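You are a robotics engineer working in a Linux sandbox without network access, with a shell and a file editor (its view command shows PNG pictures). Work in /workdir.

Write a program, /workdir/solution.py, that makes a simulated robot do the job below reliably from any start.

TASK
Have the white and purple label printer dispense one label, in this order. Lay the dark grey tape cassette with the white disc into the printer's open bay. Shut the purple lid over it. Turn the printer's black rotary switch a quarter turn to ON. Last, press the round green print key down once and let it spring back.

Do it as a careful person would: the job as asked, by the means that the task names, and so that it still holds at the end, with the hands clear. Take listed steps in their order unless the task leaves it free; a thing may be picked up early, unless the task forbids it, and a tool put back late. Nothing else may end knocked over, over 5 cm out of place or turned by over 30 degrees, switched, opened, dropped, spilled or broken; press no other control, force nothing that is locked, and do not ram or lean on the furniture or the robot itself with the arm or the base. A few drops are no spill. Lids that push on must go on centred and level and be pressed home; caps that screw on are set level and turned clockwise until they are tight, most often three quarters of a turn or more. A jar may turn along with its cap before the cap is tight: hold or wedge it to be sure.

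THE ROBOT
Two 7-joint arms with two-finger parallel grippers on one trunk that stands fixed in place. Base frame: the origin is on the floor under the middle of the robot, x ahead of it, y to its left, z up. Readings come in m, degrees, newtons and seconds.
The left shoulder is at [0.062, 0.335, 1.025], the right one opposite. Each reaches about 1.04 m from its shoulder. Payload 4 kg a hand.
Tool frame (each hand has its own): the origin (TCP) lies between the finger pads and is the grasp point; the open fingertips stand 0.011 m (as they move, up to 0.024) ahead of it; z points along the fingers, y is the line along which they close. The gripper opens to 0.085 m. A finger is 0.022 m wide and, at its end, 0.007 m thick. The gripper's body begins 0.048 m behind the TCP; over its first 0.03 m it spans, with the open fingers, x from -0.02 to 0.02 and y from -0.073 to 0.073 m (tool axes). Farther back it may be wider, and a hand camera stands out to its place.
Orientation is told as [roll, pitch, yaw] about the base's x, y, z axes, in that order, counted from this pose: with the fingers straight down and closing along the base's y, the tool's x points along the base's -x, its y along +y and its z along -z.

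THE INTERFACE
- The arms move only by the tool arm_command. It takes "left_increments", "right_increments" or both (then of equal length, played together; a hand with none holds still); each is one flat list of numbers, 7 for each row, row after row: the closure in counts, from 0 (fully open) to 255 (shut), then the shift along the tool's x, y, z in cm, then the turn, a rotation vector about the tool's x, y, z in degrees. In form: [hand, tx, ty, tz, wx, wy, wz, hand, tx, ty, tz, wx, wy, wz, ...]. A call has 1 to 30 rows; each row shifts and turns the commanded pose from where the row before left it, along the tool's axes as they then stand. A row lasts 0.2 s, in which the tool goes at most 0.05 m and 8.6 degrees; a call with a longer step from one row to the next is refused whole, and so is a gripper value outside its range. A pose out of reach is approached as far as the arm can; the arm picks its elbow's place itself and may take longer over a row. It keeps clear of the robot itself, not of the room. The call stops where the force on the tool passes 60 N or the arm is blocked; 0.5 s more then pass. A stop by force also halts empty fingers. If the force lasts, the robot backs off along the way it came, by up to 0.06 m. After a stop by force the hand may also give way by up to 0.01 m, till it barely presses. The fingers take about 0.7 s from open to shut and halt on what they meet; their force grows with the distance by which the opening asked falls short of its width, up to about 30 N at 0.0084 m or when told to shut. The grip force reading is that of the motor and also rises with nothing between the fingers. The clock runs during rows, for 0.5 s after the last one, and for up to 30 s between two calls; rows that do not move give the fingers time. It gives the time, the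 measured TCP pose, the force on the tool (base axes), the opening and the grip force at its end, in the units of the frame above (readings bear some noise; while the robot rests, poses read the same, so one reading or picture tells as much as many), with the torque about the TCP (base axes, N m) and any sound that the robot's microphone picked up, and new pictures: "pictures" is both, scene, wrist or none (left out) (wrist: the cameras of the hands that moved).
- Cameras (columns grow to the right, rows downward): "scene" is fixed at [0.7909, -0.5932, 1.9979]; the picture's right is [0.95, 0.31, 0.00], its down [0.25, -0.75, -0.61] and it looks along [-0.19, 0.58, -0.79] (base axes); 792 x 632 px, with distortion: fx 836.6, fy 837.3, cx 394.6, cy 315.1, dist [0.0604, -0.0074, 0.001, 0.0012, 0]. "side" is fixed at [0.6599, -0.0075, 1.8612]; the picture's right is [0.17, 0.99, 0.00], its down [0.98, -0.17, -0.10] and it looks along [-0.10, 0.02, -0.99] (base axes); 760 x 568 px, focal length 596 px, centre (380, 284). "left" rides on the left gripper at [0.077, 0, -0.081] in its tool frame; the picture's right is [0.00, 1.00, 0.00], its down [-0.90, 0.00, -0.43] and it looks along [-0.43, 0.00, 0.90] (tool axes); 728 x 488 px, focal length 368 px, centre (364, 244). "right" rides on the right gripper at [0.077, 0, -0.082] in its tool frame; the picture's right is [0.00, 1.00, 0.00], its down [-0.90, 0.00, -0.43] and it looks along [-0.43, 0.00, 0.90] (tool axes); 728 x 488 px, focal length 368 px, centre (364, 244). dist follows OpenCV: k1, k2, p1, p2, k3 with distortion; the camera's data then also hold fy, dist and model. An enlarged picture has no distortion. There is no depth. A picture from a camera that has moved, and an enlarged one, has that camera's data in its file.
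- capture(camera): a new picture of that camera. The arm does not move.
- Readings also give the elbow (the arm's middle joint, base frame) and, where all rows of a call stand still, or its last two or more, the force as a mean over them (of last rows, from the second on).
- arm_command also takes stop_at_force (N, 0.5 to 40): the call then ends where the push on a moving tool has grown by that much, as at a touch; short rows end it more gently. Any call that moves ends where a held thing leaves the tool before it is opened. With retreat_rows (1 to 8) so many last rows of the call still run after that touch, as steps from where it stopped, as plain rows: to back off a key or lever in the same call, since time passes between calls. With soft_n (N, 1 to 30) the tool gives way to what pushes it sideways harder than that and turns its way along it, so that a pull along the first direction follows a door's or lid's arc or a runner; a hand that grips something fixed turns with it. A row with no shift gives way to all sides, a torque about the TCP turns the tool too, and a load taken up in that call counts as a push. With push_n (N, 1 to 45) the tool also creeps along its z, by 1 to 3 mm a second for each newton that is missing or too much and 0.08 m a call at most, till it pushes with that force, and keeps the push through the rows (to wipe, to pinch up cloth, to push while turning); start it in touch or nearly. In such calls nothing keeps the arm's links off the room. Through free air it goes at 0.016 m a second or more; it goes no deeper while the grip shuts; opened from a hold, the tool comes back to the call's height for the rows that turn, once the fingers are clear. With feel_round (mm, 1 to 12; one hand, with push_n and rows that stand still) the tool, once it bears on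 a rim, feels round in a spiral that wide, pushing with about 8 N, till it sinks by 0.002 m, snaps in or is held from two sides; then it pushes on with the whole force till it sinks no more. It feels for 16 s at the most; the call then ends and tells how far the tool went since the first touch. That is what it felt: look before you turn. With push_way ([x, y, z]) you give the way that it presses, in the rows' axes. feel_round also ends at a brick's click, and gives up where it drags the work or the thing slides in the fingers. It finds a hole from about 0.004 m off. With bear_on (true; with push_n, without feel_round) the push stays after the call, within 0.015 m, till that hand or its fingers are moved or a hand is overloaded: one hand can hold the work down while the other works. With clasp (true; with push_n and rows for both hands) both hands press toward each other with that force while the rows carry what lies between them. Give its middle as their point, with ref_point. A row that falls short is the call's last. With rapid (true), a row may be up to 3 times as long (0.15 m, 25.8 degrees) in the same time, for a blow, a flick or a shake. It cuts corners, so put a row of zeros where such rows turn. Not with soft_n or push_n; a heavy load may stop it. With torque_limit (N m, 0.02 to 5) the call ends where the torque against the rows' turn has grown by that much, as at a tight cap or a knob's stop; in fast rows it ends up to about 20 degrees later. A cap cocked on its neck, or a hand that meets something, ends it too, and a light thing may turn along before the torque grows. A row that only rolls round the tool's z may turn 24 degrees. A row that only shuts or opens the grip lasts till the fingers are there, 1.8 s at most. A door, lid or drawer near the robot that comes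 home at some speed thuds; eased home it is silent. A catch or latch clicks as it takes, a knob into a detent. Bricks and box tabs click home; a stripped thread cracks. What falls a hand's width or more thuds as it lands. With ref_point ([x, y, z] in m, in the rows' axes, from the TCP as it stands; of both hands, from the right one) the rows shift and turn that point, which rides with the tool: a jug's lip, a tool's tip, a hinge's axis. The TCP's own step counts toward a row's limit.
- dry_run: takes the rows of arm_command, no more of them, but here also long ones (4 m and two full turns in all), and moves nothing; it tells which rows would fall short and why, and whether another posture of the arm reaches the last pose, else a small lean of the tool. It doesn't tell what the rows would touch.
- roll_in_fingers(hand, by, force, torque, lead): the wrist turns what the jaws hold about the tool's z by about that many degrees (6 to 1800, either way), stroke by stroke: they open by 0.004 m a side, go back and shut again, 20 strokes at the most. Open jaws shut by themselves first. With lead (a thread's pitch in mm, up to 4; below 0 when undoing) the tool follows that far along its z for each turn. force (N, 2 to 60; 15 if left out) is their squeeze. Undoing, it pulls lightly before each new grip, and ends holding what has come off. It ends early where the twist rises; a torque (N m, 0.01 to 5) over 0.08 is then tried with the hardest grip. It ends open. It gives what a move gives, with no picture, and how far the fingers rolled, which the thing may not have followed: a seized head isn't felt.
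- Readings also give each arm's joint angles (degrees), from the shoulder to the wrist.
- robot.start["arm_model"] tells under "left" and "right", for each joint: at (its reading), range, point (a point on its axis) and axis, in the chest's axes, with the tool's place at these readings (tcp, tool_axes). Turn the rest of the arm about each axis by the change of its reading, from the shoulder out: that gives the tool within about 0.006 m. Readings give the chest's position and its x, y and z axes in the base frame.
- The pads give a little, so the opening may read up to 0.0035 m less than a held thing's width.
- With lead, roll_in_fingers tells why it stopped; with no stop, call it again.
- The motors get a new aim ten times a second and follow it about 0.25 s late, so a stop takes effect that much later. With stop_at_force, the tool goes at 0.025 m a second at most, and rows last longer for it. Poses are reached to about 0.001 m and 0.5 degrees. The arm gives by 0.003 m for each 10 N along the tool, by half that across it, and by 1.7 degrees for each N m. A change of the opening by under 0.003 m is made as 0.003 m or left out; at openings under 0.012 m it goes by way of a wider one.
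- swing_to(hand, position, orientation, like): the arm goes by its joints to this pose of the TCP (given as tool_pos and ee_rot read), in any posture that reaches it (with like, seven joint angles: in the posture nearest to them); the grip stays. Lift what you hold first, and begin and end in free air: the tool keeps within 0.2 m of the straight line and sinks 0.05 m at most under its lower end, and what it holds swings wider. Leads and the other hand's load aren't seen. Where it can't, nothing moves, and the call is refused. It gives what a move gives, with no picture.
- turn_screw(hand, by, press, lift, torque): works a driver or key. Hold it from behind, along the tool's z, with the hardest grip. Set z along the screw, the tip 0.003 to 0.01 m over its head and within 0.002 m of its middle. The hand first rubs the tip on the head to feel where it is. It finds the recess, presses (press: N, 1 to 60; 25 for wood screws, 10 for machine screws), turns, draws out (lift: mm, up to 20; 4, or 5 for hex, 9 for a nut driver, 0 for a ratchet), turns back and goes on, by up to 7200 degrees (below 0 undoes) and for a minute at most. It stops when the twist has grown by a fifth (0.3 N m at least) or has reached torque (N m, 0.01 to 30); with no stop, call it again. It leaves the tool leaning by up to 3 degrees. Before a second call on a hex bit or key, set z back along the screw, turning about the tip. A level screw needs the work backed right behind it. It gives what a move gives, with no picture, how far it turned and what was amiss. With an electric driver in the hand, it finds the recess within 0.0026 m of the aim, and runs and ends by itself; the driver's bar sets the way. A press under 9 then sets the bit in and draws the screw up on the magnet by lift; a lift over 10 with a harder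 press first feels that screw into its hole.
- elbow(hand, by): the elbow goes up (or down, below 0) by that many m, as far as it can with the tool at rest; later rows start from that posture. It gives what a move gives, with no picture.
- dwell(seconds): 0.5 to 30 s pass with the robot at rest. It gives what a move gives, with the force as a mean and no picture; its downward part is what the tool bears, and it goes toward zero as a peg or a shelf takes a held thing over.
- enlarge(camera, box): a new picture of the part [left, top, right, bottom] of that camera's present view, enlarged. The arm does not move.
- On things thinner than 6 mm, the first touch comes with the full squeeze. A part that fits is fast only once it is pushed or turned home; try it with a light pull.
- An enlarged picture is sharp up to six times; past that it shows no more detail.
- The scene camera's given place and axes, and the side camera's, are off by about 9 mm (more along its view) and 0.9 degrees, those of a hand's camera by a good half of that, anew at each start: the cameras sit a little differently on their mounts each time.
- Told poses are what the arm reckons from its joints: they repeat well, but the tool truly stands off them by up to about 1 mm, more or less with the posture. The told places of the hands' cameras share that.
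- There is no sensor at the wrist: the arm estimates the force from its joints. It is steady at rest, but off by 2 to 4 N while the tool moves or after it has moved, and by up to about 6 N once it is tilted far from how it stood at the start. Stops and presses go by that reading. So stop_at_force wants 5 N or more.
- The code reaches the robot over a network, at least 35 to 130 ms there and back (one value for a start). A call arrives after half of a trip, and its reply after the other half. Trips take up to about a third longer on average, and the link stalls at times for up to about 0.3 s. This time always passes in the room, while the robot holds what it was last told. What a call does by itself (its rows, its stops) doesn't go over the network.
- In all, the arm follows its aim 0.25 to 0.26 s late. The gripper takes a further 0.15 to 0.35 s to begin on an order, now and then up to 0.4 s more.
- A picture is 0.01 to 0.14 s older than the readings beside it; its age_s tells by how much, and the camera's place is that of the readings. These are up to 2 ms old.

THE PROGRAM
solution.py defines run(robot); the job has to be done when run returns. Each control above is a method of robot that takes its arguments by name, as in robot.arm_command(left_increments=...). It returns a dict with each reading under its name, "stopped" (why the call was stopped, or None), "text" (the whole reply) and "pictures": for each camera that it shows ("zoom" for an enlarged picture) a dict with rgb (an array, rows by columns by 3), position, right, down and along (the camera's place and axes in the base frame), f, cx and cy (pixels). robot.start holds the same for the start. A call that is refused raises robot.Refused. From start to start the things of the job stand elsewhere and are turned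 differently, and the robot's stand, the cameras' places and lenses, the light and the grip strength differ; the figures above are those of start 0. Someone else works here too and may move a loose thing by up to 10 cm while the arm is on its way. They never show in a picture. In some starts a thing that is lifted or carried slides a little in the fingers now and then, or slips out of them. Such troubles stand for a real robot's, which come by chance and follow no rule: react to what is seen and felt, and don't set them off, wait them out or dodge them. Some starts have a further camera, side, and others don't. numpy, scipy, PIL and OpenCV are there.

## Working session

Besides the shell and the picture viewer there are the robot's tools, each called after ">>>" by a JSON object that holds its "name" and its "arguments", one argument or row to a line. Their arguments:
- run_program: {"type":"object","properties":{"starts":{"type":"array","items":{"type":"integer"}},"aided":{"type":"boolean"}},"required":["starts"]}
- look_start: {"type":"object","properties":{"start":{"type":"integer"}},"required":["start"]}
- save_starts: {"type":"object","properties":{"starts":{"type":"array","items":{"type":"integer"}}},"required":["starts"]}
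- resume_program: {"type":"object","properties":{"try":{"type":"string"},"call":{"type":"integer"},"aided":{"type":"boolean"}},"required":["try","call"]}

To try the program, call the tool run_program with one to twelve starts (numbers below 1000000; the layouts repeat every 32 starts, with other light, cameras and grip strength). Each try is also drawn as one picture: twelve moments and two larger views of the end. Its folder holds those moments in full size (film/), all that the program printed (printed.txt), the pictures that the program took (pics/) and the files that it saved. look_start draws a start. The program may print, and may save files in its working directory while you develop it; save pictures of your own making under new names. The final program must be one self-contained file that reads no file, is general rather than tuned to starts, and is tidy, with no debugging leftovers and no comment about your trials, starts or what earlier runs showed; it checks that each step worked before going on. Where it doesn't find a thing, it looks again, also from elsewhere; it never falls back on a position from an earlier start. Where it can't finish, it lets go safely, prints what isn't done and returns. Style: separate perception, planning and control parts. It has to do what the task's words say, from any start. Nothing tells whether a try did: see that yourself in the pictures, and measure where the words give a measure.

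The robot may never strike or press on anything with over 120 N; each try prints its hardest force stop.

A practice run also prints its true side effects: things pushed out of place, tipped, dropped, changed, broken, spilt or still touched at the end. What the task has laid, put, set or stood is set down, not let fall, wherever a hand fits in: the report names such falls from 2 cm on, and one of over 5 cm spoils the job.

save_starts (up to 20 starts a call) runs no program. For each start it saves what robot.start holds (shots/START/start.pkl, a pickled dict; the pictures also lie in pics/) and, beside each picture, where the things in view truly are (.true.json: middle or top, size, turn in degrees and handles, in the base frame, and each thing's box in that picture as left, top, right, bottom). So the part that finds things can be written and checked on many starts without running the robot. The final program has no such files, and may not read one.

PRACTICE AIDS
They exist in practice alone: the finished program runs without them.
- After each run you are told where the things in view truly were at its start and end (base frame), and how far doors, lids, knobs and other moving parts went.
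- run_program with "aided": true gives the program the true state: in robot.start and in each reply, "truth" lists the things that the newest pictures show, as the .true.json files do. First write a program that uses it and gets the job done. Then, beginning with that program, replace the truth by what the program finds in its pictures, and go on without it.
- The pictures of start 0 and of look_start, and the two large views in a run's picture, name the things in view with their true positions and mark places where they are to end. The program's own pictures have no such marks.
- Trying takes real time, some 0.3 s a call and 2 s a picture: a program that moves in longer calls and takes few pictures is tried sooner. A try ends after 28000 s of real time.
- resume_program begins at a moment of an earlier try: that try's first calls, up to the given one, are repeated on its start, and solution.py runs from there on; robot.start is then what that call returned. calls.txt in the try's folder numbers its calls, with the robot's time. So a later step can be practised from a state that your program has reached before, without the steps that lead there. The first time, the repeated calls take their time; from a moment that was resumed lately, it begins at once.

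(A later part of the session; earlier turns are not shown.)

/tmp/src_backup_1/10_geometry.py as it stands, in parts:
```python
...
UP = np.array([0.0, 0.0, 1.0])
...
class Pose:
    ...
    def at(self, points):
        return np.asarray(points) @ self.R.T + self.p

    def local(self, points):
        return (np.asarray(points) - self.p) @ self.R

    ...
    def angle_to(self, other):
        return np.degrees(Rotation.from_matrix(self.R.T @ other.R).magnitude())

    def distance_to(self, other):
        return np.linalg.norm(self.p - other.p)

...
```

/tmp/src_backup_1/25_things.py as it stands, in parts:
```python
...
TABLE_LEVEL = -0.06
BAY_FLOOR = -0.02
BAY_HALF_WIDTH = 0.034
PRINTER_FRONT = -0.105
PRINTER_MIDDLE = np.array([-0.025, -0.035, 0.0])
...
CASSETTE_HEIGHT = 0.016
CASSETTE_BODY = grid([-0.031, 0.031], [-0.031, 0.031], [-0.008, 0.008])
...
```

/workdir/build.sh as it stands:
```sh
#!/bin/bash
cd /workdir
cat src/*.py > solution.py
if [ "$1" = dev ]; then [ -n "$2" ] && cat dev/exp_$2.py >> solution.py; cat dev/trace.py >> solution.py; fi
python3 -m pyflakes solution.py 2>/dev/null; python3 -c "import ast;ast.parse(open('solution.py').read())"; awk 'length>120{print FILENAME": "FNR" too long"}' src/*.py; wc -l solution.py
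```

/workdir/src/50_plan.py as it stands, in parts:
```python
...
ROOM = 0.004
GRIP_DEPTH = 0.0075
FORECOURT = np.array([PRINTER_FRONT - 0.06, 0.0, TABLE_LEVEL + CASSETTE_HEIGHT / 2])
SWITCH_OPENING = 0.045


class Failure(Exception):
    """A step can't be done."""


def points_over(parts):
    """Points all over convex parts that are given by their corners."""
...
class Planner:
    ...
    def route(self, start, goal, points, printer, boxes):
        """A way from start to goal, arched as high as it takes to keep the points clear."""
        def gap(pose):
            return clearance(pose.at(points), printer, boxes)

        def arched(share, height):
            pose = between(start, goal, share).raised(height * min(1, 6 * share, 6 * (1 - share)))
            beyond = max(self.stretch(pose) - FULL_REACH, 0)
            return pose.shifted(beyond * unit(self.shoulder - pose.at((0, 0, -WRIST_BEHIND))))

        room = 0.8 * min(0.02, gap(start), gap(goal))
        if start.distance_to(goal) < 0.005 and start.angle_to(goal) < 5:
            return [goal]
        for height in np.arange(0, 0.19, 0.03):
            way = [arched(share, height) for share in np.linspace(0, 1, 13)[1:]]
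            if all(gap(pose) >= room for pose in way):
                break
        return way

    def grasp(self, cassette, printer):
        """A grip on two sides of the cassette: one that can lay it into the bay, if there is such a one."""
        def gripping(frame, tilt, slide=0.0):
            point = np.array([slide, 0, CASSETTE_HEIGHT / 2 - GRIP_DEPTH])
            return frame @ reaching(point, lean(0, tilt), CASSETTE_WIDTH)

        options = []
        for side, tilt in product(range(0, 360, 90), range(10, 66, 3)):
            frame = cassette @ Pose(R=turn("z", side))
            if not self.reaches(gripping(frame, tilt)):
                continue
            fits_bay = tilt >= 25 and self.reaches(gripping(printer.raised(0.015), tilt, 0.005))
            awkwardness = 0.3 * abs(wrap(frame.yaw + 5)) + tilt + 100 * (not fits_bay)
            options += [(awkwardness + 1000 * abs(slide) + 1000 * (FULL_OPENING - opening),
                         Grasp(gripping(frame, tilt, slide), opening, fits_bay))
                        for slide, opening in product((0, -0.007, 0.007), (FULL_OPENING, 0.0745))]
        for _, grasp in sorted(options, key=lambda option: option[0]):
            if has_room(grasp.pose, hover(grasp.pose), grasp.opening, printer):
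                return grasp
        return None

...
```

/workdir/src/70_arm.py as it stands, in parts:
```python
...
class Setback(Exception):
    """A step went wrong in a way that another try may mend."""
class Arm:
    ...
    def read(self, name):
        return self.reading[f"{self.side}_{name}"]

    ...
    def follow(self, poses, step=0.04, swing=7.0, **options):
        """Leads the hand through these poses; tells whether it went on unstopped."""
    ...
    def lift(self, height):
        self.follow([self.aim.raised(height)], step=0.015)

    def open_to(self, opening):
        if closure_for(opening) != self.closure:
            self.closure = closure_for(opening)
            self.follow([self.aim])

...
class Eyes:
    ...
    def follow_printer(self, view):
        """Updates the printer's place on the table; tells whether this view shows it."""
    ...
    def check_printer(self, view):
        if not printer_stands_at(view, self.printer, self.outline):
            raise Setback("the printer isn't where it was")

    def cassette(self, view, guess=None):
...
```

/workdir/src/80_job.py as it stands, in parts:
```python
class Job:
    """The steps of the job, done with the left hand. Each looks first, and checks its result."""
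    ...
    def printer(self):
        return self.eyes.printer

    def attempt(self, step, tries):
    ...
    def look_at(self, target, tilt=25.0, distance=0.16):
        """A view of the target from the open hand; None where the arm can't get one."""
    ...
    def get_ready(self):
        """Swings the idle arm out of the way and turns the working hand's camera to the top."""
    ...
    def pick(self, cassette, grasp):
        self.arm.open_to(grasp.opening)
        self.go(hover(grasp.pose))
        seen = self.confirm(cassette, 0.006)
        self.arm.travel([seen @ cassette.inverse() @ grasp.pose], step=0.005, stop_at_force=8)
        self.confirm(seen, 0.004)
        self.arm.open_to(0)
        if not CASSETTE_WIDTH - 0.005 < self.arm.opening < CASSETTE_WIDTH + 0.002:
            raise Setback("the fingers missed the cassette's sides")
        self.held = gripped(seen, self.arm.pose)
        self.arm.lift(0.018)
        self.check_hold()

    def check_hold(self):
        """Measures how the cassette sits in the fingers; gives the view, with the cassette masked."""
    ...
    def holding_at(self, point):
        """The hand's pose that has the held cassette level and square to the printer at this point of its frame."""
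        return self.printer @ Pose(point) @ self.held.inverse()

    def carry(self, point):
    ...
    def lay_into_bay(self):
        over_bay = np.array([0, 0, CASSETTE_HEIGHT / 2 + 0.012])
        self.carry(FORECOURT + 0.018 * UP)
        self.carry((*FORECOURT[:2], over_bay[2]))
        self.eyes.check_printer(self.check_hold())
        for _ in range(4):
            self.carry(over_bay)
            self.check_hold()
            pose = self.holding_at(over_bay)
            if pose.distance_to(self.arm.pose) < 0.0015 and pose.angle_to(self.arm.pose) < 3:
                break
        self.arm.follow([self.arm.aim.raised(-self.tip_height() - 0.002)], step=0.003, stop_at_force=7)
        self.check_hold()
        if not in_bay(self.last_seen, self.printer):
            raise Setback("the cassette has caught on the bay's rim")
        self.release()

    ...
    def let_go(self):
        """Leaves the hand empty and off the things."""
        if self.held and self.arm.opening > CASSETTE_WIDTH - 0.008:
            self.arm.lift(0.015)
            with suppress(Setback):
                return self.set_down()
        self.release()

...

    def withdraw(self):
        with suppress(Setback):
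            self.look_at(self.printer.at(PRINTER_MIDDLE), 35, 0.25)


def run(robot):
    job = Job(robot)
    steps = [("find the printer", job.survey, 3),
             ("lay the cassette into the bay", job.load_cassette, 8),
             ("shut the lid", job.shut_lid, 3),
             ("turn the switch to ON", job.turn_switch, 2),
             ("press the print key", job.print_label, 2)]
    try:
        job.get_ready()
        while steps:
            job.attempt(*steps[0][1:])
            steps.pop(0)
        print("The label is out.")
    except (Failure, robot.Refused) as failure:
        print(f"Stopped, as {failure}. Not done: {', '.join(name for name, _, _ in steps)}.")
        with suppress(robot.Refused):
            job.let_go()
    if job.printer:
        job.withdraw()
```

```bash
cd /workdir && python3 - <<'E'
p='src/50_plan.py';s=open(p).read()
s=s.replace('''FORECOURT = np.array([PRINTER_FRONT - 0.06, 0.0, TABLE_LEVEL + CASSETTE_HEIGHT / 2])
SWITCH_OPENING = 0.045
''','''SWITCH_OPENING = 0.045

# Places of the cassette's middle, in the printer's frame. It is carried just above what lies below it.
SKIM = 0.012
FORECOURT = np.array([PRINTER_FRONT - 0.06, 0.0, TABLE_LEVEL + CASSETTE_HEIGHT / 2])
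OVER_DECK = np.array([-0.083, 0.0, DECK_LEVEL + CASSETTE_HEIGHT / 2 + SKIM])
OVER_BAY = np.array([0.0, 0.0, CASSETTE_HEIGHT / 2 + SKIM])
''')
old=s[s.index('        room = 0.8 * min(0.02, gap(start), gap(goal))'):s.index('    def grasp(self, cassette, printer):')]
new='''        room = 0.8 * min(0.02, max(gap(start), ROOM), gap(goal))
        count = min(int(start.distance_to(goal) / 0.01 + start.angle_to(goal) / 4) + 1, 12)
        for height in np.arange(0, 0.19, 0.03):
            way = [arched(share, height) for share in np.arange(1, count + 1) / count]
            if all(gap(pose) >= room for pose in way):
                break
        return way

'''
s=s.replace(old,new);open(p,'w').write(s)

p='src/25_things.py';s=open(p).read()
s=s.replace("BAY_FLOOR = -0.02\nBAY_HALF_WIDTH = 0.034\n","DECK_LEVEL = -0.025\nBAY_FLOOR = -0.02\n");open(p,'w').write(s)

p='src/70_arm.py';s=open(p).read()
s=s.replace('''self.printer, self.outline):
            raise Setback("the printer isn't where it was")''','''self.printer, self.outline):
            self.follow_printer(view)
            raise Setback("the printer isn't where it was")''');open(p,'w').write(s)

p='src/80_job.py';s=open(p).read()
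s=s.replace('''        self.arm.lift(0.018)
        self.check_hold()
''','''        lowest = self.printer.local(seen.at(CASSETTE_BODY))[:, 2].min()
        self.arm.lift(0.018 if lowest < DECK_LEVEL - 0.01 else max(SKIM - lowest, SKIM))
        self.check_hold()
''')
old=s[s.index('        over_bay = np.array([0, 0, CASSETTE_HEIGHT / 2 + 0.012])'):s.index('            if pose.distance_to(self.arm.pose) < 0.0015')]
new='''        if self.printer.local(self.last_seen.p)[2] < OVER_DECK[2] + 0.01:
            self.carry(FORECOURT + 0.018 * UP)
            self.carry((*FORECOURT[:2], OVER_DECK[2]))
            self.eyes.check_printer(self.check_hold())
            self.carry((*FORECOURT[:2], OVER_DECK[2]))
            self.carry(OVER_DECK)
            self.carry((*OVER_DECK[:2], OVER_BAY[2]))
        for _ in range(4):
            self.carry(OVER_BAY)
            self.check_hold()
            pose = self.holding_at(OVER_BAY)
'''
s=s.replace(old,new);open(p,'w').write(s)
E
cat > dev/exp_drop.py <<'E'


# ---- development: lets the cassette fall on the way
_SPOTS = {836.6: -0.132, 819.9: -0.124, 714.7: -0.116, 769.0: -0.109, 728.8: -0.104, 772.8: 0.015, 734.9: 0.007}
_plain_lay = Job.lay_into_bay
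def _lay(self):
    if not getattr(self, 'dropped', 0):
        self.dropped = 1
        x = _SPOTS[round(self.arm.robot.start['pictures']['scene']['f'], 1)]
        z = OVER_DECK[2] if x < -0.08 else OVER_BAY[2]
        print('dropping at', x)
        self.carry(FORECOURT + 0.018 * UP)
        self.carry((FORECOURT[0], 0, z))
        self.carry((x, 0, z))
        self.arm.open_to(0.072); self.arm.follow([self.arm.aim] * 3); self.arm.open_to(0)
        self.check_hold()
    return _plain_lay(self)
Job.lay_into_bay = _lay
def _stop(self): raise Failure('test over')
Job.shut_lid = _stop
_plain_attempt = Job.attempt
Job.attempt = lambda self, step, tries: _plain_attempt(self, step, min(tries, 4))
E
./build.sh dev drop
```

```text
1253 solution.py
```

>>> {"name": "run_program", "arguments": {
  "starts": [0,1,2,3,7,8,12],
  "aided": true
}}

```text
start 0: the program ran to its end; ended at 145 s after 100 calls; force stops 0; side effects: none; picture: runs/018_start0/film.png
truly, at the start (base frame, m): tape cassette middle [0.502, 0.197, 0.888], turned -89.0 degrees; label printer cassette bay top [0.83, 0.11, 0.92], turned -90.0 degrees; label printer lid middle [0.887, 0.11, 0.984], turned to 110.0 degrees (shut 0.0, open 110.0); label printer switch middle [0.83, 0.025, 0.953], turned to 0.0 degrees (shut 0.0, open 90.0); label printer print key middle [0.755, 0.02, 0.921], slid to -0.0 (shut 0.0, open 0.005); spliced lead middle [0.57, -0.15, 0.885], turned 5.0 degrees; ceiling light switch middle [0.48, 0.517, 1.2], turned to 7.0 degrees (shut -7.0, open 7.0); painted finger plate middle [0.57, -0.07, 0.884], turned 0.0 degrees; hot-air stand nozzle middle [0.702, -0.33, 1.153], slid to 0.0 (shut 0.0, open 0.1)
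truly, at the end (base frame, m): tape cassette middle [0.83, 0.11, 0.928], turned -90.0 degrees; label printer cassette bay top [0.83, 0.11, 0.92], turned -90.0 degrees; label printer lid middle [0.887, 0.11, 0.984], turned to 110.0 degrees (shut 0.0, open 110.0); label printer switch middle [0.83, 0.025, 0.953], turned to 0.0 degrees (shut 0.0, open 90.0); label printer print key middle [0.755, 0.02, 0.921], slid to -0.0 (shut 0.0, open 0.005); label printer middle [0.8, 0.093, 0.91], turned -90.0 degrees; hot-air stand nozzle middle [0.702, -0.33, 1.153], slid to 0.0 (shut 0.0, open 0.1); painted finger plate middle [0.57, -0.07, 0.884], turned 0.0 degrees; spliced lead middle [0.57, -0.15, 0.885], turned 5.0 degrees; crimps drawer middle [1.026, 0.118, 1.257], slid to 0.0 (shut 0.0, open 0.1); twelve volt bulb middle [0.6, -0.5, 0.906], turned -90.0 degrees; relays drawer middle [1.026, 0.022, 1.257], slid to -0.0 (shut 0.0, open 0.1); sleeves drawer middle [1.026, 0.214, 1.257], slid to -0.0 (shut 0.0, open 0.1); leds drawer middle [1.026, 0.118, 1.313], slid to -0.0 (shut 0.0, open 0.1); fuses two a drawer middle [1.026, 0.022, 1.313], slid to -0.0 (shut 0.0, open 0.1); six volt bulb middle [0.6, -0.55, 0.903], turned -90.0 degrees
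truly, parts that move: label printer lid turns from 0 (shut) to 110 (open) degrees: 110 at the start, 110 to 110 on the way, 110 at the end; label printer switch turns from 0 (shut) to 90 (open) degrees: 0 at the start, 0 to 0 on the way, 0 at the end; label printer print key slides from 0 (shut) to 5 (open) mm: -0 at the start, -0 to -0 on the way, -0 at the end; ceiling light switch turns from -7 (shut) to 7 (open) degrees: 7 at the start, 7 to 7 on the way, 7 at the end; hot-air stand nozzle slides from 0 (shut) to 100 (open) mm: 0 at the start, 0 to 0 on the way, 0 at the end; crimps drawer slides from 0 (shut) to 100 (open) mm: 0 at the start, 0 to 0 on the way, 0 at the end; relays drawer slides from 0 (shut) to 100 (open) mm: -0 at the start, -0 to -0 on the way, -0 at the end; sleeves drawer slides from 0 (shut) to 100 (open) mm: -0 at the start, -0 to -0 on the way, -0 at the end
dropping at -0.132
Setback: the cassette has slipped out of the fingers.
Stopped, as test over. Not done: shut the lid, turn the switch to ON, press the print key.

start 1: the program ran to its end; ended at 140 s after 98 calls; force stops 0; side effects: none; picture: runs/018_start1/film.png
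truly, at the start (base frame, m): tape cassette middle [0.565, -0.046, 0.888], turned -120.0 degrees; label printer cassette bay top [0.83, 0.06, 0.92], turned -90.0 degrees; label printer lid middle [0.887, 0.06, 0.984], turned to 110.0 degrees (shut 0.0, open 110.0); label printer switch middle [0.83, -0.025, 0.953], turned to 0.0 degrees (shut 0.0, open 90.0); label printer print key middle [0.755, -0.03, 0.921], slid to -0.0 (shut 0.0, open 0.005); ceiling light switch middle [0.48, 0.467, 1.2], turned to 7.0 degrees (shut -7.0, open 7.0); painted finger plate middle [0.57, -0.12, 0.884], turned 0.0 degrees; spliced lead middle [0.57, -0.2, 0.885], turned 5.0 degrees; hot-air stand nozzle middle [0.702, -0.38, 1.153], slid to 0.0 (shut 0.0, open 0.1)
truly, at the end (base frame, m): tape cassette middle [0.83, 0.06, 0.928], turned -90.0 degrees; label printer cassette bay top [0.83, 0.06, 0.92], turned -90.0 degrees; label printer lid middle [0.887, 0.06, 0.984], turned to 110.0 degrees (shut 0.0, open 110.0); label printer switch middle [0.83, -0.025, 0.953], turned to 0.0 degrees (shut 0.0, open 90.0); label printer print key middle [0.755, -0.03, 0.921], slid to -0.0 (shut 0.0, open 0.005); label printer middle [0.8, 0.042, 0.91], turned -90.0 degrees; hot-air stand nozzle middle [0.702, -0.38, 1.153], slid to 0.0 (shut 0.0, open 0.1); painted finger plate middle [0.57, -0.12, 0.884], turned 0.0 degrees; spliced lead middle [0.57, -0.2, 0.885], turned 5.0 degrees; crimps drawer middle [1.026, 0.068, 1.257], slid to 0.0 (shut 0.0, open 0.1); sleeves drawer middle [1.026, 0.164, 1.257], slid to -0.0 (shut 0.0, open 0.1); twelve volt bulb middle [0.6, -0.55, 0.906], turned -90.0 degrees; electric bench wire drawer middle [0.688, -0.04, 0.738], slid to 0.0 (shut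 0.0, open 0.351); six volt bulb middle [0.6, -0.6, 0.903], turned -90.0 degrees; label printer cord middle [1.017, -0.051, 0.907]; hot-air stand dial middle [0.777, -0.416, 0.928], turned to 0.0 degrees (shut 0.0, open 120.0)
truly, parts that move: label printer lid turns from 0 (shut) to 110 (open) degrees: 110 at the start, 110 to 110 on the way, 110 at the end; label printer switch turns from 0 (shut) to 90 (open) degrees: 0 at the start, 0 to 0 on the way, 0 at the end; label printer print key slides from 0 (shut) to 5 (open) mm: -0 at the start, -0 to -0 on the way, -0 at the end; ceiling light switch turns from -7 (shut) to 7 (open) degrees: 7 at the start, 7 to 7 on the way, 7 at the end; hot-air stand nozzle slides from 0 (shut) to 100 (open) mm: 0 at the start, 0 to 0 on the way, 0 at the end; hot-air stand dial turns from 0 (shut) to 120 (open) degrees: 0 at the start, 0 to 0 on the way, 0 at the end; crimps drawer slides from 0 (shut) to 100 (open) mm: 0 at the start, 0 to 0 on the way, 0 at the end; sleeves drawer slides from 0 (shut) to 100 (open) mm: -0 at the start, -0 to -0 on the way, -0 at the end
dropping at -0.124
Setback: the cassette has slipped out of the fingers.
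Stopped, as test over. Not done: shut the lid, turn the switch to ON, press the print key.

start 2: the program ran to its end; ended at 186 s after 117 calls; force stops 0; side effects: tape cassette was let fall 4 cm into its place; picture: runs/018_start2/film.png
truly, at the start (base frame, m): tape cassette middle [0.717, 0.112, 0.888], turned -14.0 degrees; label printer cassette bay top [0.88, 0.06, 0.92], turned -90.0 degrees; label printer lid middle [0.937, 0.06, 0.984], turned to 110.0 degrees (shut 0.0, open 110.0); label printer switch middle [0.88, -0.025, 0.953], turned to 0.0 degrees (shut 0.0, open 90.0); label printer print key middle [0.805, -0.03, 0.921], slid to -0.0 (shut 0.0, open 0.005); ceiling light switch middle [0.53, 0.467, 1.2], turned to 7.0 degrees (shut -7.0, open 7.0); painted finger plate middle [0.62, -0.12, 0.884], turned 0.0 degrees; spliced lead middle [0.62, -0.2, 0.885], turned 5.0 degrees
truly, at the end (base frame, m): tape cassette middle [0.707, 0.064, 0.888], turned -180.0 degrees; label printer cassette bay top [0.88, 0.06, 0.92], turned -90.0 degrees; label printer lid middle [0.937, 0.06, 0.984], turned to 110.0 degrees (shut 0.0, open 110.0); label printer switch middle [0.88, -0.025, 0.953], turned to 0.0 degrees (shut 0.0, open 90.0); label printer print key middle [0.805, -0.03, 0.921], slid to -0.0 (shut 0.0, open 0.005); label printer middle [0.85, 0.043, 0.91], turned -90.0 degrees; painted finger plate middle [0.62, -0.12, 0.884], turned 0.0 degrees; hot-air stand nozzle middle [0.752, -0.38, 1.153], slid to 0.0 (shut 0.0, open 0.1); crimps drawer middle [1.076, 0.068, 1.257], slid to 0.0 (shut 0.0, open 0.1); spliced lead middle [0.62, -0.2, 0.885], turned 5.0 degrees; sleeves drawer middle [1.076, 0.164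, 1.257], slid to -0.0 (shut 0.0, open 0.1); diodes drawer middle [1.076, 0.164, 1.313], slid to 0.0 (shut 0.0, open 0.1); electric bench wire drawer middle [0.738, -0.04, 0.738], slid to 0.0 (shut 0.0, open 0.351); twelve volt bulb middle [0.65, -0.55, 0.906], turned -90.0 degrees; label printer cord middle [1.067, -0.051, 0.907]; ceiling light switch middle [0.53, 0.467, 1.2], turned to 7.0 degrees (shut -7.0, open 7.0)
truly, parts that move: label printer lid turns from 0 (shut) to 110 (open) degrees: 110 at the start, 110 to 110 on the way, 110 at the end; label printer switch turns from 0 (shut) to 90 (open) degrees: 0 at the start, 0 to 0 on the way, 0 at the end; label printer print key slides from 0 (shut) to 5 (open) mm: -0 at the start, -0 to -0 on the way, -0 at the end; ceiling light switch turns from -7 (shut) to 7 (open) degrees: 7 at the start, 7 to 7 on the way, 7 at the end; hot-air stand nozzle slides from 0 (shut) to 100 (open) mm: 0 at the start, 0 to 0 on the way, 0 at the end; crimps drawer slides from 0 (shut) to 100 (open) mm: 0 at the start, 0 to 0 on the way, 0 at the end; sleeves drawer slides from 0 (shut) to 100 (open) mm: -0 at the start, -0 to -0 on the way, -0 at the end; diodes drawer slides from 0 (shut) to 100 (open) mm: 0 at the start, 0 to 0 on the way, 0 at the end
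Setback: the cassette isn't where it was.
dropping at -0.116
Setback: the cassette has slipped out of the fingers.
Setback: the cassette wasn't found.
Setback: the cassette wasn't found.
Stopped, as 4 tries went wrong. Not done: lay the cassette into the bay, shut the lid, turn the switch to ON, press the print key.

start 3: the program ran to its end; ended at 139 s after 91 calls; force stops 0; side effects: none; picture: runs/018_start3/film.png
truly, at the start (base frame, m): tape cassette middle [0.576, 0.101, 0.888], turned -174.0 degrees; label printer cassette bay top [0.83, 0.06, 0.92], turned -90.0 degrees; label printer lid middle [0.887, 0.06, 0.984], turned to 110.0 degrees (shut 0.0, open 110.0); label printer switch middle [0.83, -0.025, 0.953], turned to 0.0 degrees (shut 0.0, open 90.0); label printer print key middle [0.755, -0.03, 0.921], slid to -0.0 (shut 0.0, open 0.005); ceiling light switch middle [0.48, 0.467, 1.2], turned to 7.0 degrees (shut -7.0, open 7.0); painted finger plate middle [0.57, -0.12, 0.884], turned 0.0 degrees; spliced lead middle [0.57, -0.2, 0.885], turned 5.0 degrees; hot-air stand nozzle middle [0.702, -0.38, 1.153], slid to 0.0 (shut 0.0, open 0.1)
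truly, at the end (base frame, m): tape cassette middle [0.83, 0.06, 0.928], turned 179.0 degrees; label printer cassette bay top [0.83, 0.06, 0.92], turned -90.0 degrees; label printer lid middle [0.887, 0.06, 0.984], turned to 110.0 degrees (shut 0.0, open 110.0); label printer switch middle [0.83, -0.025, 0.953], turned to 0.0 degrees (shut 0.0, open 90.0); label printer print key middle [0.755, -0.03, 0.921], slid to -0.0 (shut 0.0, open 0.005); label printer middle [0.8, 0.043, 0.91], turned -90.0 degrees; hot-air stand nozzle middle [0.702, -0.38, 1.153], slid to 0.0 (shut 0.0, open 0.1); painted finger plate middle [0.57, -0.12, 0.884], turned 0.0 degrees; spliced lead middle [0.57, -0.2, 0.885], turned 5.0 degrees; relays drawer middle [1.026, -0.028, 1.257], slid to -0.0 (shut 0.0, open 0.1); twelve volt bulb middle [0.6, -0.55, 0.906], turned -90.0 degrees; fuses two a drawer middle [1.026, -0.028, 1.313], slid to -0.0 (shut 0.0, open 0.1); electric bench wire drawer middle [0.688, -0.04, 0.738], slid to 0.0 (shut 0.0, open 0.351); switches drawer middle [1.026, -0.124, 1.257], slid to 0.0 (shut 0.0, open 0.1); six volt bulb middle [0.6, -0.6, 0.903], turned -90.0 degrees; one k drawer middle [1.026, -0.028, 1.369], slid to 0.0 (shut 0.0, open 0.1)
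truly, parts that move: label printer lid turns from 0 (shut) to 110 (open) degrees: 110 at the start, 110 to 110 on the way, 110 at the end; label printer switch turns from 0 (shut) to 90 (open) degrees: 0 at the start, 0 to 0 on the way, 0 at the end; label printer print key slides from 0 (shut) to 5 (open) mm: -0 at the start, -0 to -0 on the way, -0 at the end; ceiling light switch turns from -7 (shut) to 7 (open) degrees: 7 at the start, 7 to 7 on the way, 7 at the end; hot-air stand nozzle slides from 0 (shut) to 100 (open) mm: 0 at the start, 0 to 0 on the way, 0 at the end; hot-air stand dial turns from 0 (shut) to 120 (open) degrees: 0 at the start, 0 to 0 on the way, 0 at the end; relays drawer slides from 0 (shut) to 100 (open) mm: -0 at the start, -0 to -0 on the way, -0 at the end; fuses two a drawer slides from 0 (shut) to 100 (open) mm: -0 at the start, -0 to -0 on the way, -0 at the end
dropping at -0.109
Setback: the hand was stopped on its way (stopped in row 7 (left hand): the held thing left the tool; the commanded pose is now the measured one).
Stopped, as test over. Not done: shut the lid, turn the switch to ON, press the print key.

start 7: the program ran to its end; ended at 141 s after 99 calls; force stops 0; side effects: none; picture: runs/018_start7/film.png
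truly, at the start (base frame, m): tape cassette middle [0.568, -0.074, 0.888], turned 39.0 degrees; label printer cassette bay top [0.83, 0.01, 0.92], turned -90.0 degrees; label printer lid middle [0.887, 0.01, 0.984], turned to 110.0 degrees (shut 0.0, open 110.0); label printer switch middle [0.83, -0.075, 0.953], turned to 0.0 degrees (shut 0.0, open 90.0); label printer print key middle [0.755, -0.08, 0.921], slid to -0.0 (shut 0.0, open 0.005); ceiling light switch middle [0.48, 0.417, 1.2], turned to 7.0 degrees (shut -7.0, open 7.0); painted finger plate middle [0.57, -0.17, 0.884], turned 0.0 degrees; spliced lead middle [0.57, -0.25, 0.885], turned 5.0 degrees
truly, at the end (base frame, m): tape cassette middle [0.83, 0.01, 0.928], turned 90.0 degrees; label printer cassette bay top [0.83, 0.01, 0.92], turned -90.0 degrees; label printer lid middle [0.887, 0.01, 0.984], turned to 110.0 degrees (shut 0.0, open 110.0); label printer switch middle [0.83, -0.075, 0.953], turned to 0.0 degrees (shut 0.0, open 90.0); label printer print key middle [0.755, -0.08, 0.921], slid to -0.0 (shut 0.0, open 0.005); label printer middle [0.8, -0.007, 0.91], turned -90.0 degrees; painted finger plate middle [0.57, -0.17, 0.884], turned 0.0 degrees; hot-air stand nozzle middle [0.702, -0.43, 1.153], slid to 0.0 (shut 0.0, open 0.1); spliced lead middle [0.57, -0.25, 0.885], turned 5.0 degrees; crimps drawer middle [1.026, 0.018, 1.257], slid to 0.0 (shut 0.0, open 0.1); parts packet middle [0.999, -0.057, 1.308], turned -91.0 degrees; relays drawer middle [1.026, -0.078, 1.257], slid to -0.0 (shut 0.0, open 0.1); fuses two a drawer middle [1.026, -0.078, 1.313], slid to -0.0 (shut 0.0, open 0.1); electric bench wire drawer middle [0.688, -0.09, 0.738], slid to 0.0 (shut 0.0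, open 0.351); switches drawer middle [1.026, -0.174, 1.257], slid to 0.0 (shut 0.0, open 0.1); one k drawer middle [1.026, -0.078, 1.369], slid to 0.0 (shut 0.0, open 0.1)
truly, parts that move: label printer lid turns from 0 (shut) to 110 (open) degrees: 110 at the start, 110 to 110 on the way, 110 at the end; label printer switch turns from 0 (shut) to 90 (open) degrees: 0 at the start, 0 to 0 on the way, 0 at the end; label printer print key slides from 0 (shut) to 5 (open) mm: -0 at the start, -0 to -0 on the way, -0 at the end; ceiling light switch turns from -7 (shut) to 7 (open) degrees: 7 at the start, 7 to 7 on the way, 7 at the end; hot-air stand nozzle slides from 0 (shut) to 100 (open) mm: 0 at the start, 0 to 0 on the way, 0 at the end; crimps drawer slides from 0 (shut) to 100 (open) mm: 0 at the start, 0 to 0 on the way, 0 at the end; relays drawer slides from 0 (shut) to 100 (open) mm: -0 at the start, -0 to -0 on the way, -0 at the end; fuses two a drawer slides from 0 (shut) to 100 (open) mm: -0 at the start, -0 to -0 on the way, -0 at the end
dropping at -0.104
Setback: the cassette has slipped out of the fingers.
Stopped, as test over. Not done: shut the lid, turn the switch to ON, press the print key.

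start 8: the program ran to its end; ended at 108 s after 74 calls; force stops 0; side effects: none; picture: runs/018_start8/film.png
truly, at the start (base frame, m): tape cassette middle [0.643, 0.113, 0.888], turned -100.0 degrees; label printer cassette bay top [0.83, 0.06, 0.92], turned -90.0 degrees; label printer lid middle [0.887, 0.06, 0.984], turned to 110.0 degrees (shut 0.0, open 110.0); label printer switch middle [0.83, -0.025, 0.953], turned to 0.0 degrees (shut 0.0, open 90.0); label printer print key middle [0.755, -0.03, 0.921], slid to -0.0 (shut 0.0, open 0.005); ceiling light switch middle [0.48, 0.467, 1.2], turned to 7.0 degrees (shut -7.0, open 7.0); painted finger plate middle [0.57, -0.12, 0.884], turned 0.0 degrees; spliced lead middle [0.57, -0.2, 0.885], turned 5.0 degrees; hot-air stand nozzle middle [0.702, -0.38, 1.153], slid to 0.0 (shut 0.0, open 0.1)
truly, at the end (base frame, m): tape cassette middle [0.832, 0.06, 0.928], turned -92.0 degrees; label printer cassette bay top [0.832, 0.06, 0.92], turned -91.0 degrees; label printer lid middle [0.889, 0.06, 0.984], turned to 110.0 degrees (shut 0.0, open 110.0); label printer switch middle [0.831, -0.025, 0.953], turned to 0.0 degrees (shut 0.0, open 90.0); label printer print key middle [0.756, -0.029, 0.921], slid to -0.0 (shut 0.0, open 0.005); label printer middle [0.802, 0.043, 0.91], turned -91.0 degrees; hot-air stand nozzle middle [0.702, -0.38, 1.153], slid to 0.0 (shut 0.0, open 0.1); painted finger plate middle [0.57, -0.12, 0.884], turned 0.0 degrees; spliced lead middle [0.57, -0.2, 0.885], turned 5.0 degrees; crimps drawer middle [1.026, 0.068, 1.257], slid to 0.0 (shut 0.0, open 0.1); relays drawer middle [1.026, -0.028, 1.257], slid to -0.0 (shut 0.0, open 0.1);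 sleeves drawer middle [1.026, 0.164, 1.257], slid to -0.0 (shut 0.0, open 0.1); leds drawer middle [1.026, 0.068, 1.313], slid to -0.0 (shut 0.0, open 0.1); twelve volt bulb middle [0.6, -0.55, 0.906], turned -90.0 degrees; fuses two a drawer middle [1.026, -0.028, 1.313], slid to -0.0 (shut 0.0, open 0.1); switches drawer middle [1.026, -0.124, 1.257], slid to 0.0 (shut 0.0, open 0.1)
truly, parts that move: label printer lid turns from 0 (shut) to 110 (open) degrees: 110 at the start, 110 to 110 on the way, 110 at the end; label printer switch turns from 0 (shut) to 90 (open) degrees: 0 at the start, 0 to 0 on the way, 0 at the end; label printer print key slides from 0 (shut) to 5 (open) mm: -0 at the start, -0 to -0 on the way, -0 at the end; ceiling light switch turns from -7 (shut) to 7 (open) degrees: 7 at the start, 7 to 7 on the way, 7 at the end; hot-air stand nozzle slides from 0 (shut) to 100 (open) mm: 0 at the start, 0 to 0 on the way, 0 at the end; crimps drawer slides from 0 (shut) to 100 (open) mm: 0 at the start, 0 to 0 on the way, 0 at the end; relays drawer slides from 0 (shut) to 100 (open) mm: -0 at the start, -0 to -0 on the way, -0 at the end; sleeves drawer slides from 0 (shut) to 100 (open) mm: -0 at the start, -0 to -0 on the way, -0 at the end
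dropping at 0.015
Setback: the cassette has slipped out of the fingers.
Stopped, as test over. Not done: shut the lid, turn the switch to ON, press the print key.

start 12: the program ran to its end; ended at 134 s after 91 calls; force stops 0; side effects: none; picture: runs/018_start12/film.png
truly, at the start (base frame, m): tape cassette middle [0.667, 0.134, 0.888], turned 92.0 degrees; label printer cassette bay top [0.83, 0.06, 0.92], turned -90.0 degrees; label printer lid middle [0.887, 0.06, 0.984], turned to 110.0 degrees (shut 0.0, open 110.0); label printer switch middle [0.83, -0.025, 0.953], turned to 0.0 degrees (shut 0.0, open 90.0); label printer print key middle [0.755, -0.03, 0.921], slid to -0.0 (shut 0.0, open 0.005); ceiling light switch middle [0.48, 0.467, 1.2], turned to 7.0 degrees (shut -7.0, open 7.0); painted finger plate middle [0.57, -0.12, 0.884], turned 0.0 degrees; spliced lead middle [0.57, -0.2, 0.885], turned 5.0 degrees; hot-air stand nozzle middle [0.702, -0.38, 1.153], slid to 0.0 (shut 0.0, open 0.1)
truly, at the end (base frame, m): tape cassette middle [0.83, 0.06, 0.928], turned 89.0 degrees; label printer cassette bay top [0.83, 0.06, 0.92], turned -90.0 degrees; label printer lid middle [0.887, 0.06, 0.984], turned to 110.0 degrees (shut 0.0, open 110.0); label printer switch middle [0.83, -0.025, 0.953], turned to 0.0 degrees (shut 0.0, open 90.0); label printer print key middle [0.755, -0.03, 0.921], slid to -0.0 (shut 0.0, open 0.005); label printer middle [0.8, 0.043, 0.91], turned -90.0 degrees; hot-air stand nozzle middle [0.702, -0.38, 1.153], slid to 0.0 (shut 0.0, open 0.1); painted finger plate middle [0.57, -0.12, 0.884], turned 0.0 degrees; spliced lead middle [0.57, -0.2, 0.885], turned 5.0 degrees; twelve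 volt bulb middle [0.6, -0.55, 0.906], turned -90.0 degrees; electric bench wire drawer middle [0.688, -0.04, 0.738], slid to 0.0 (shut 0.0, open 0.351); switches drawer middle [1.026, -0.124, 1.257], slid to 0.0 (shut 0.0, open 0.1); label printer cord middle [1.017, -0.051, 0.907]; six volt bulb middle [0.6, -0.6, 0.903], turned -90.0 degrees; ceiling light switch middle [0.48, 0.467, 1.2], turned to 7.0 degrees (shut -7.0, open 7.0)
truly, parts that move: label printer lid turns from 0 (shut) to 110 (open) degrees: 110 at the start, 110 to 110 on the way, 110 at the end; label printer switch turns from 0 (shut) to 90 (open) degrees: 0 at the start, 0 to 0 on the way, 0 at the end; label printer print key slides from 0 (shut) to 5 (open) mm: -0 at the start, -0 to -0 on the way, -0 at the end; ceiling light switch turns from -7 (shut) to 7 (open) degrees: 7 at the start, 7 to 7 on the way, 7 at the end; hot-air stand nozzle slides from 0 (shut) to 100 (open) mm: 0 at the start, 0 to 0 on the way, 0 at the end; switches drawer slides from 0 (shut) to 100 (open) mm: 0 at the start, 0 to 0 on the way, 0 at the end; electric bench wire drawer slides from 0 (shut) to 351 (open) mm: 0 at the start, 0 to 0 on the way, 0 at the end; electric bench tape drawer slides from 0 (shut) to 351 (open) mm: 0 at the start, 0 to 0 on the way, 0 at the end
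dropping at 0.007
Setback: the cassette has slipped out of the fingers.
Stopped, as test over. Not done: shut the lid, turn the switch to ON, press the print key.
```

```bash
cd /workdir && python3 - <<'E'
p='src/80_job.py';s=open(p).read()
old=s[s.index('    def withdraw(self):'):]
new='''    def withdraw(self):
        if self.printer:
            self.look_at(self.printer.at(PRINTER_MIDDLE), 35, 0.25)


def run(robot):
    job = Job(robot)
    steps = [("find the printer", job.survey, 3),
             ("lay the cassette into the bay", job.load_cassette, 8),
             ("shut the lid", job.shut_lid, 4),
             ("turn the switch to ON", job.turn_switch, 4),
             ("press the print key", job.print_label, 3)]
    try:
        job.get_ready()
        while steps:
            job.attempt(*steps[0][1:])
            steps.pop(0)
        print("The label is out.")
    except (Failure, robot.Refused) as failure:
        print(f"Stopped, as {failure}. Not done: {', '.join(name for name, _, _ in steps)}.")
        with suppress(robot.Refused):
            job.let_go()
    with suppress(Setback, robot.Refused):
        job.withdraw()
'''
s=s.replace(old,new);open(p,'w').write(s)
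E
./build.sh dev; cp -r src /tmp/src_backup_2
```

```text
1231 solution.py
```

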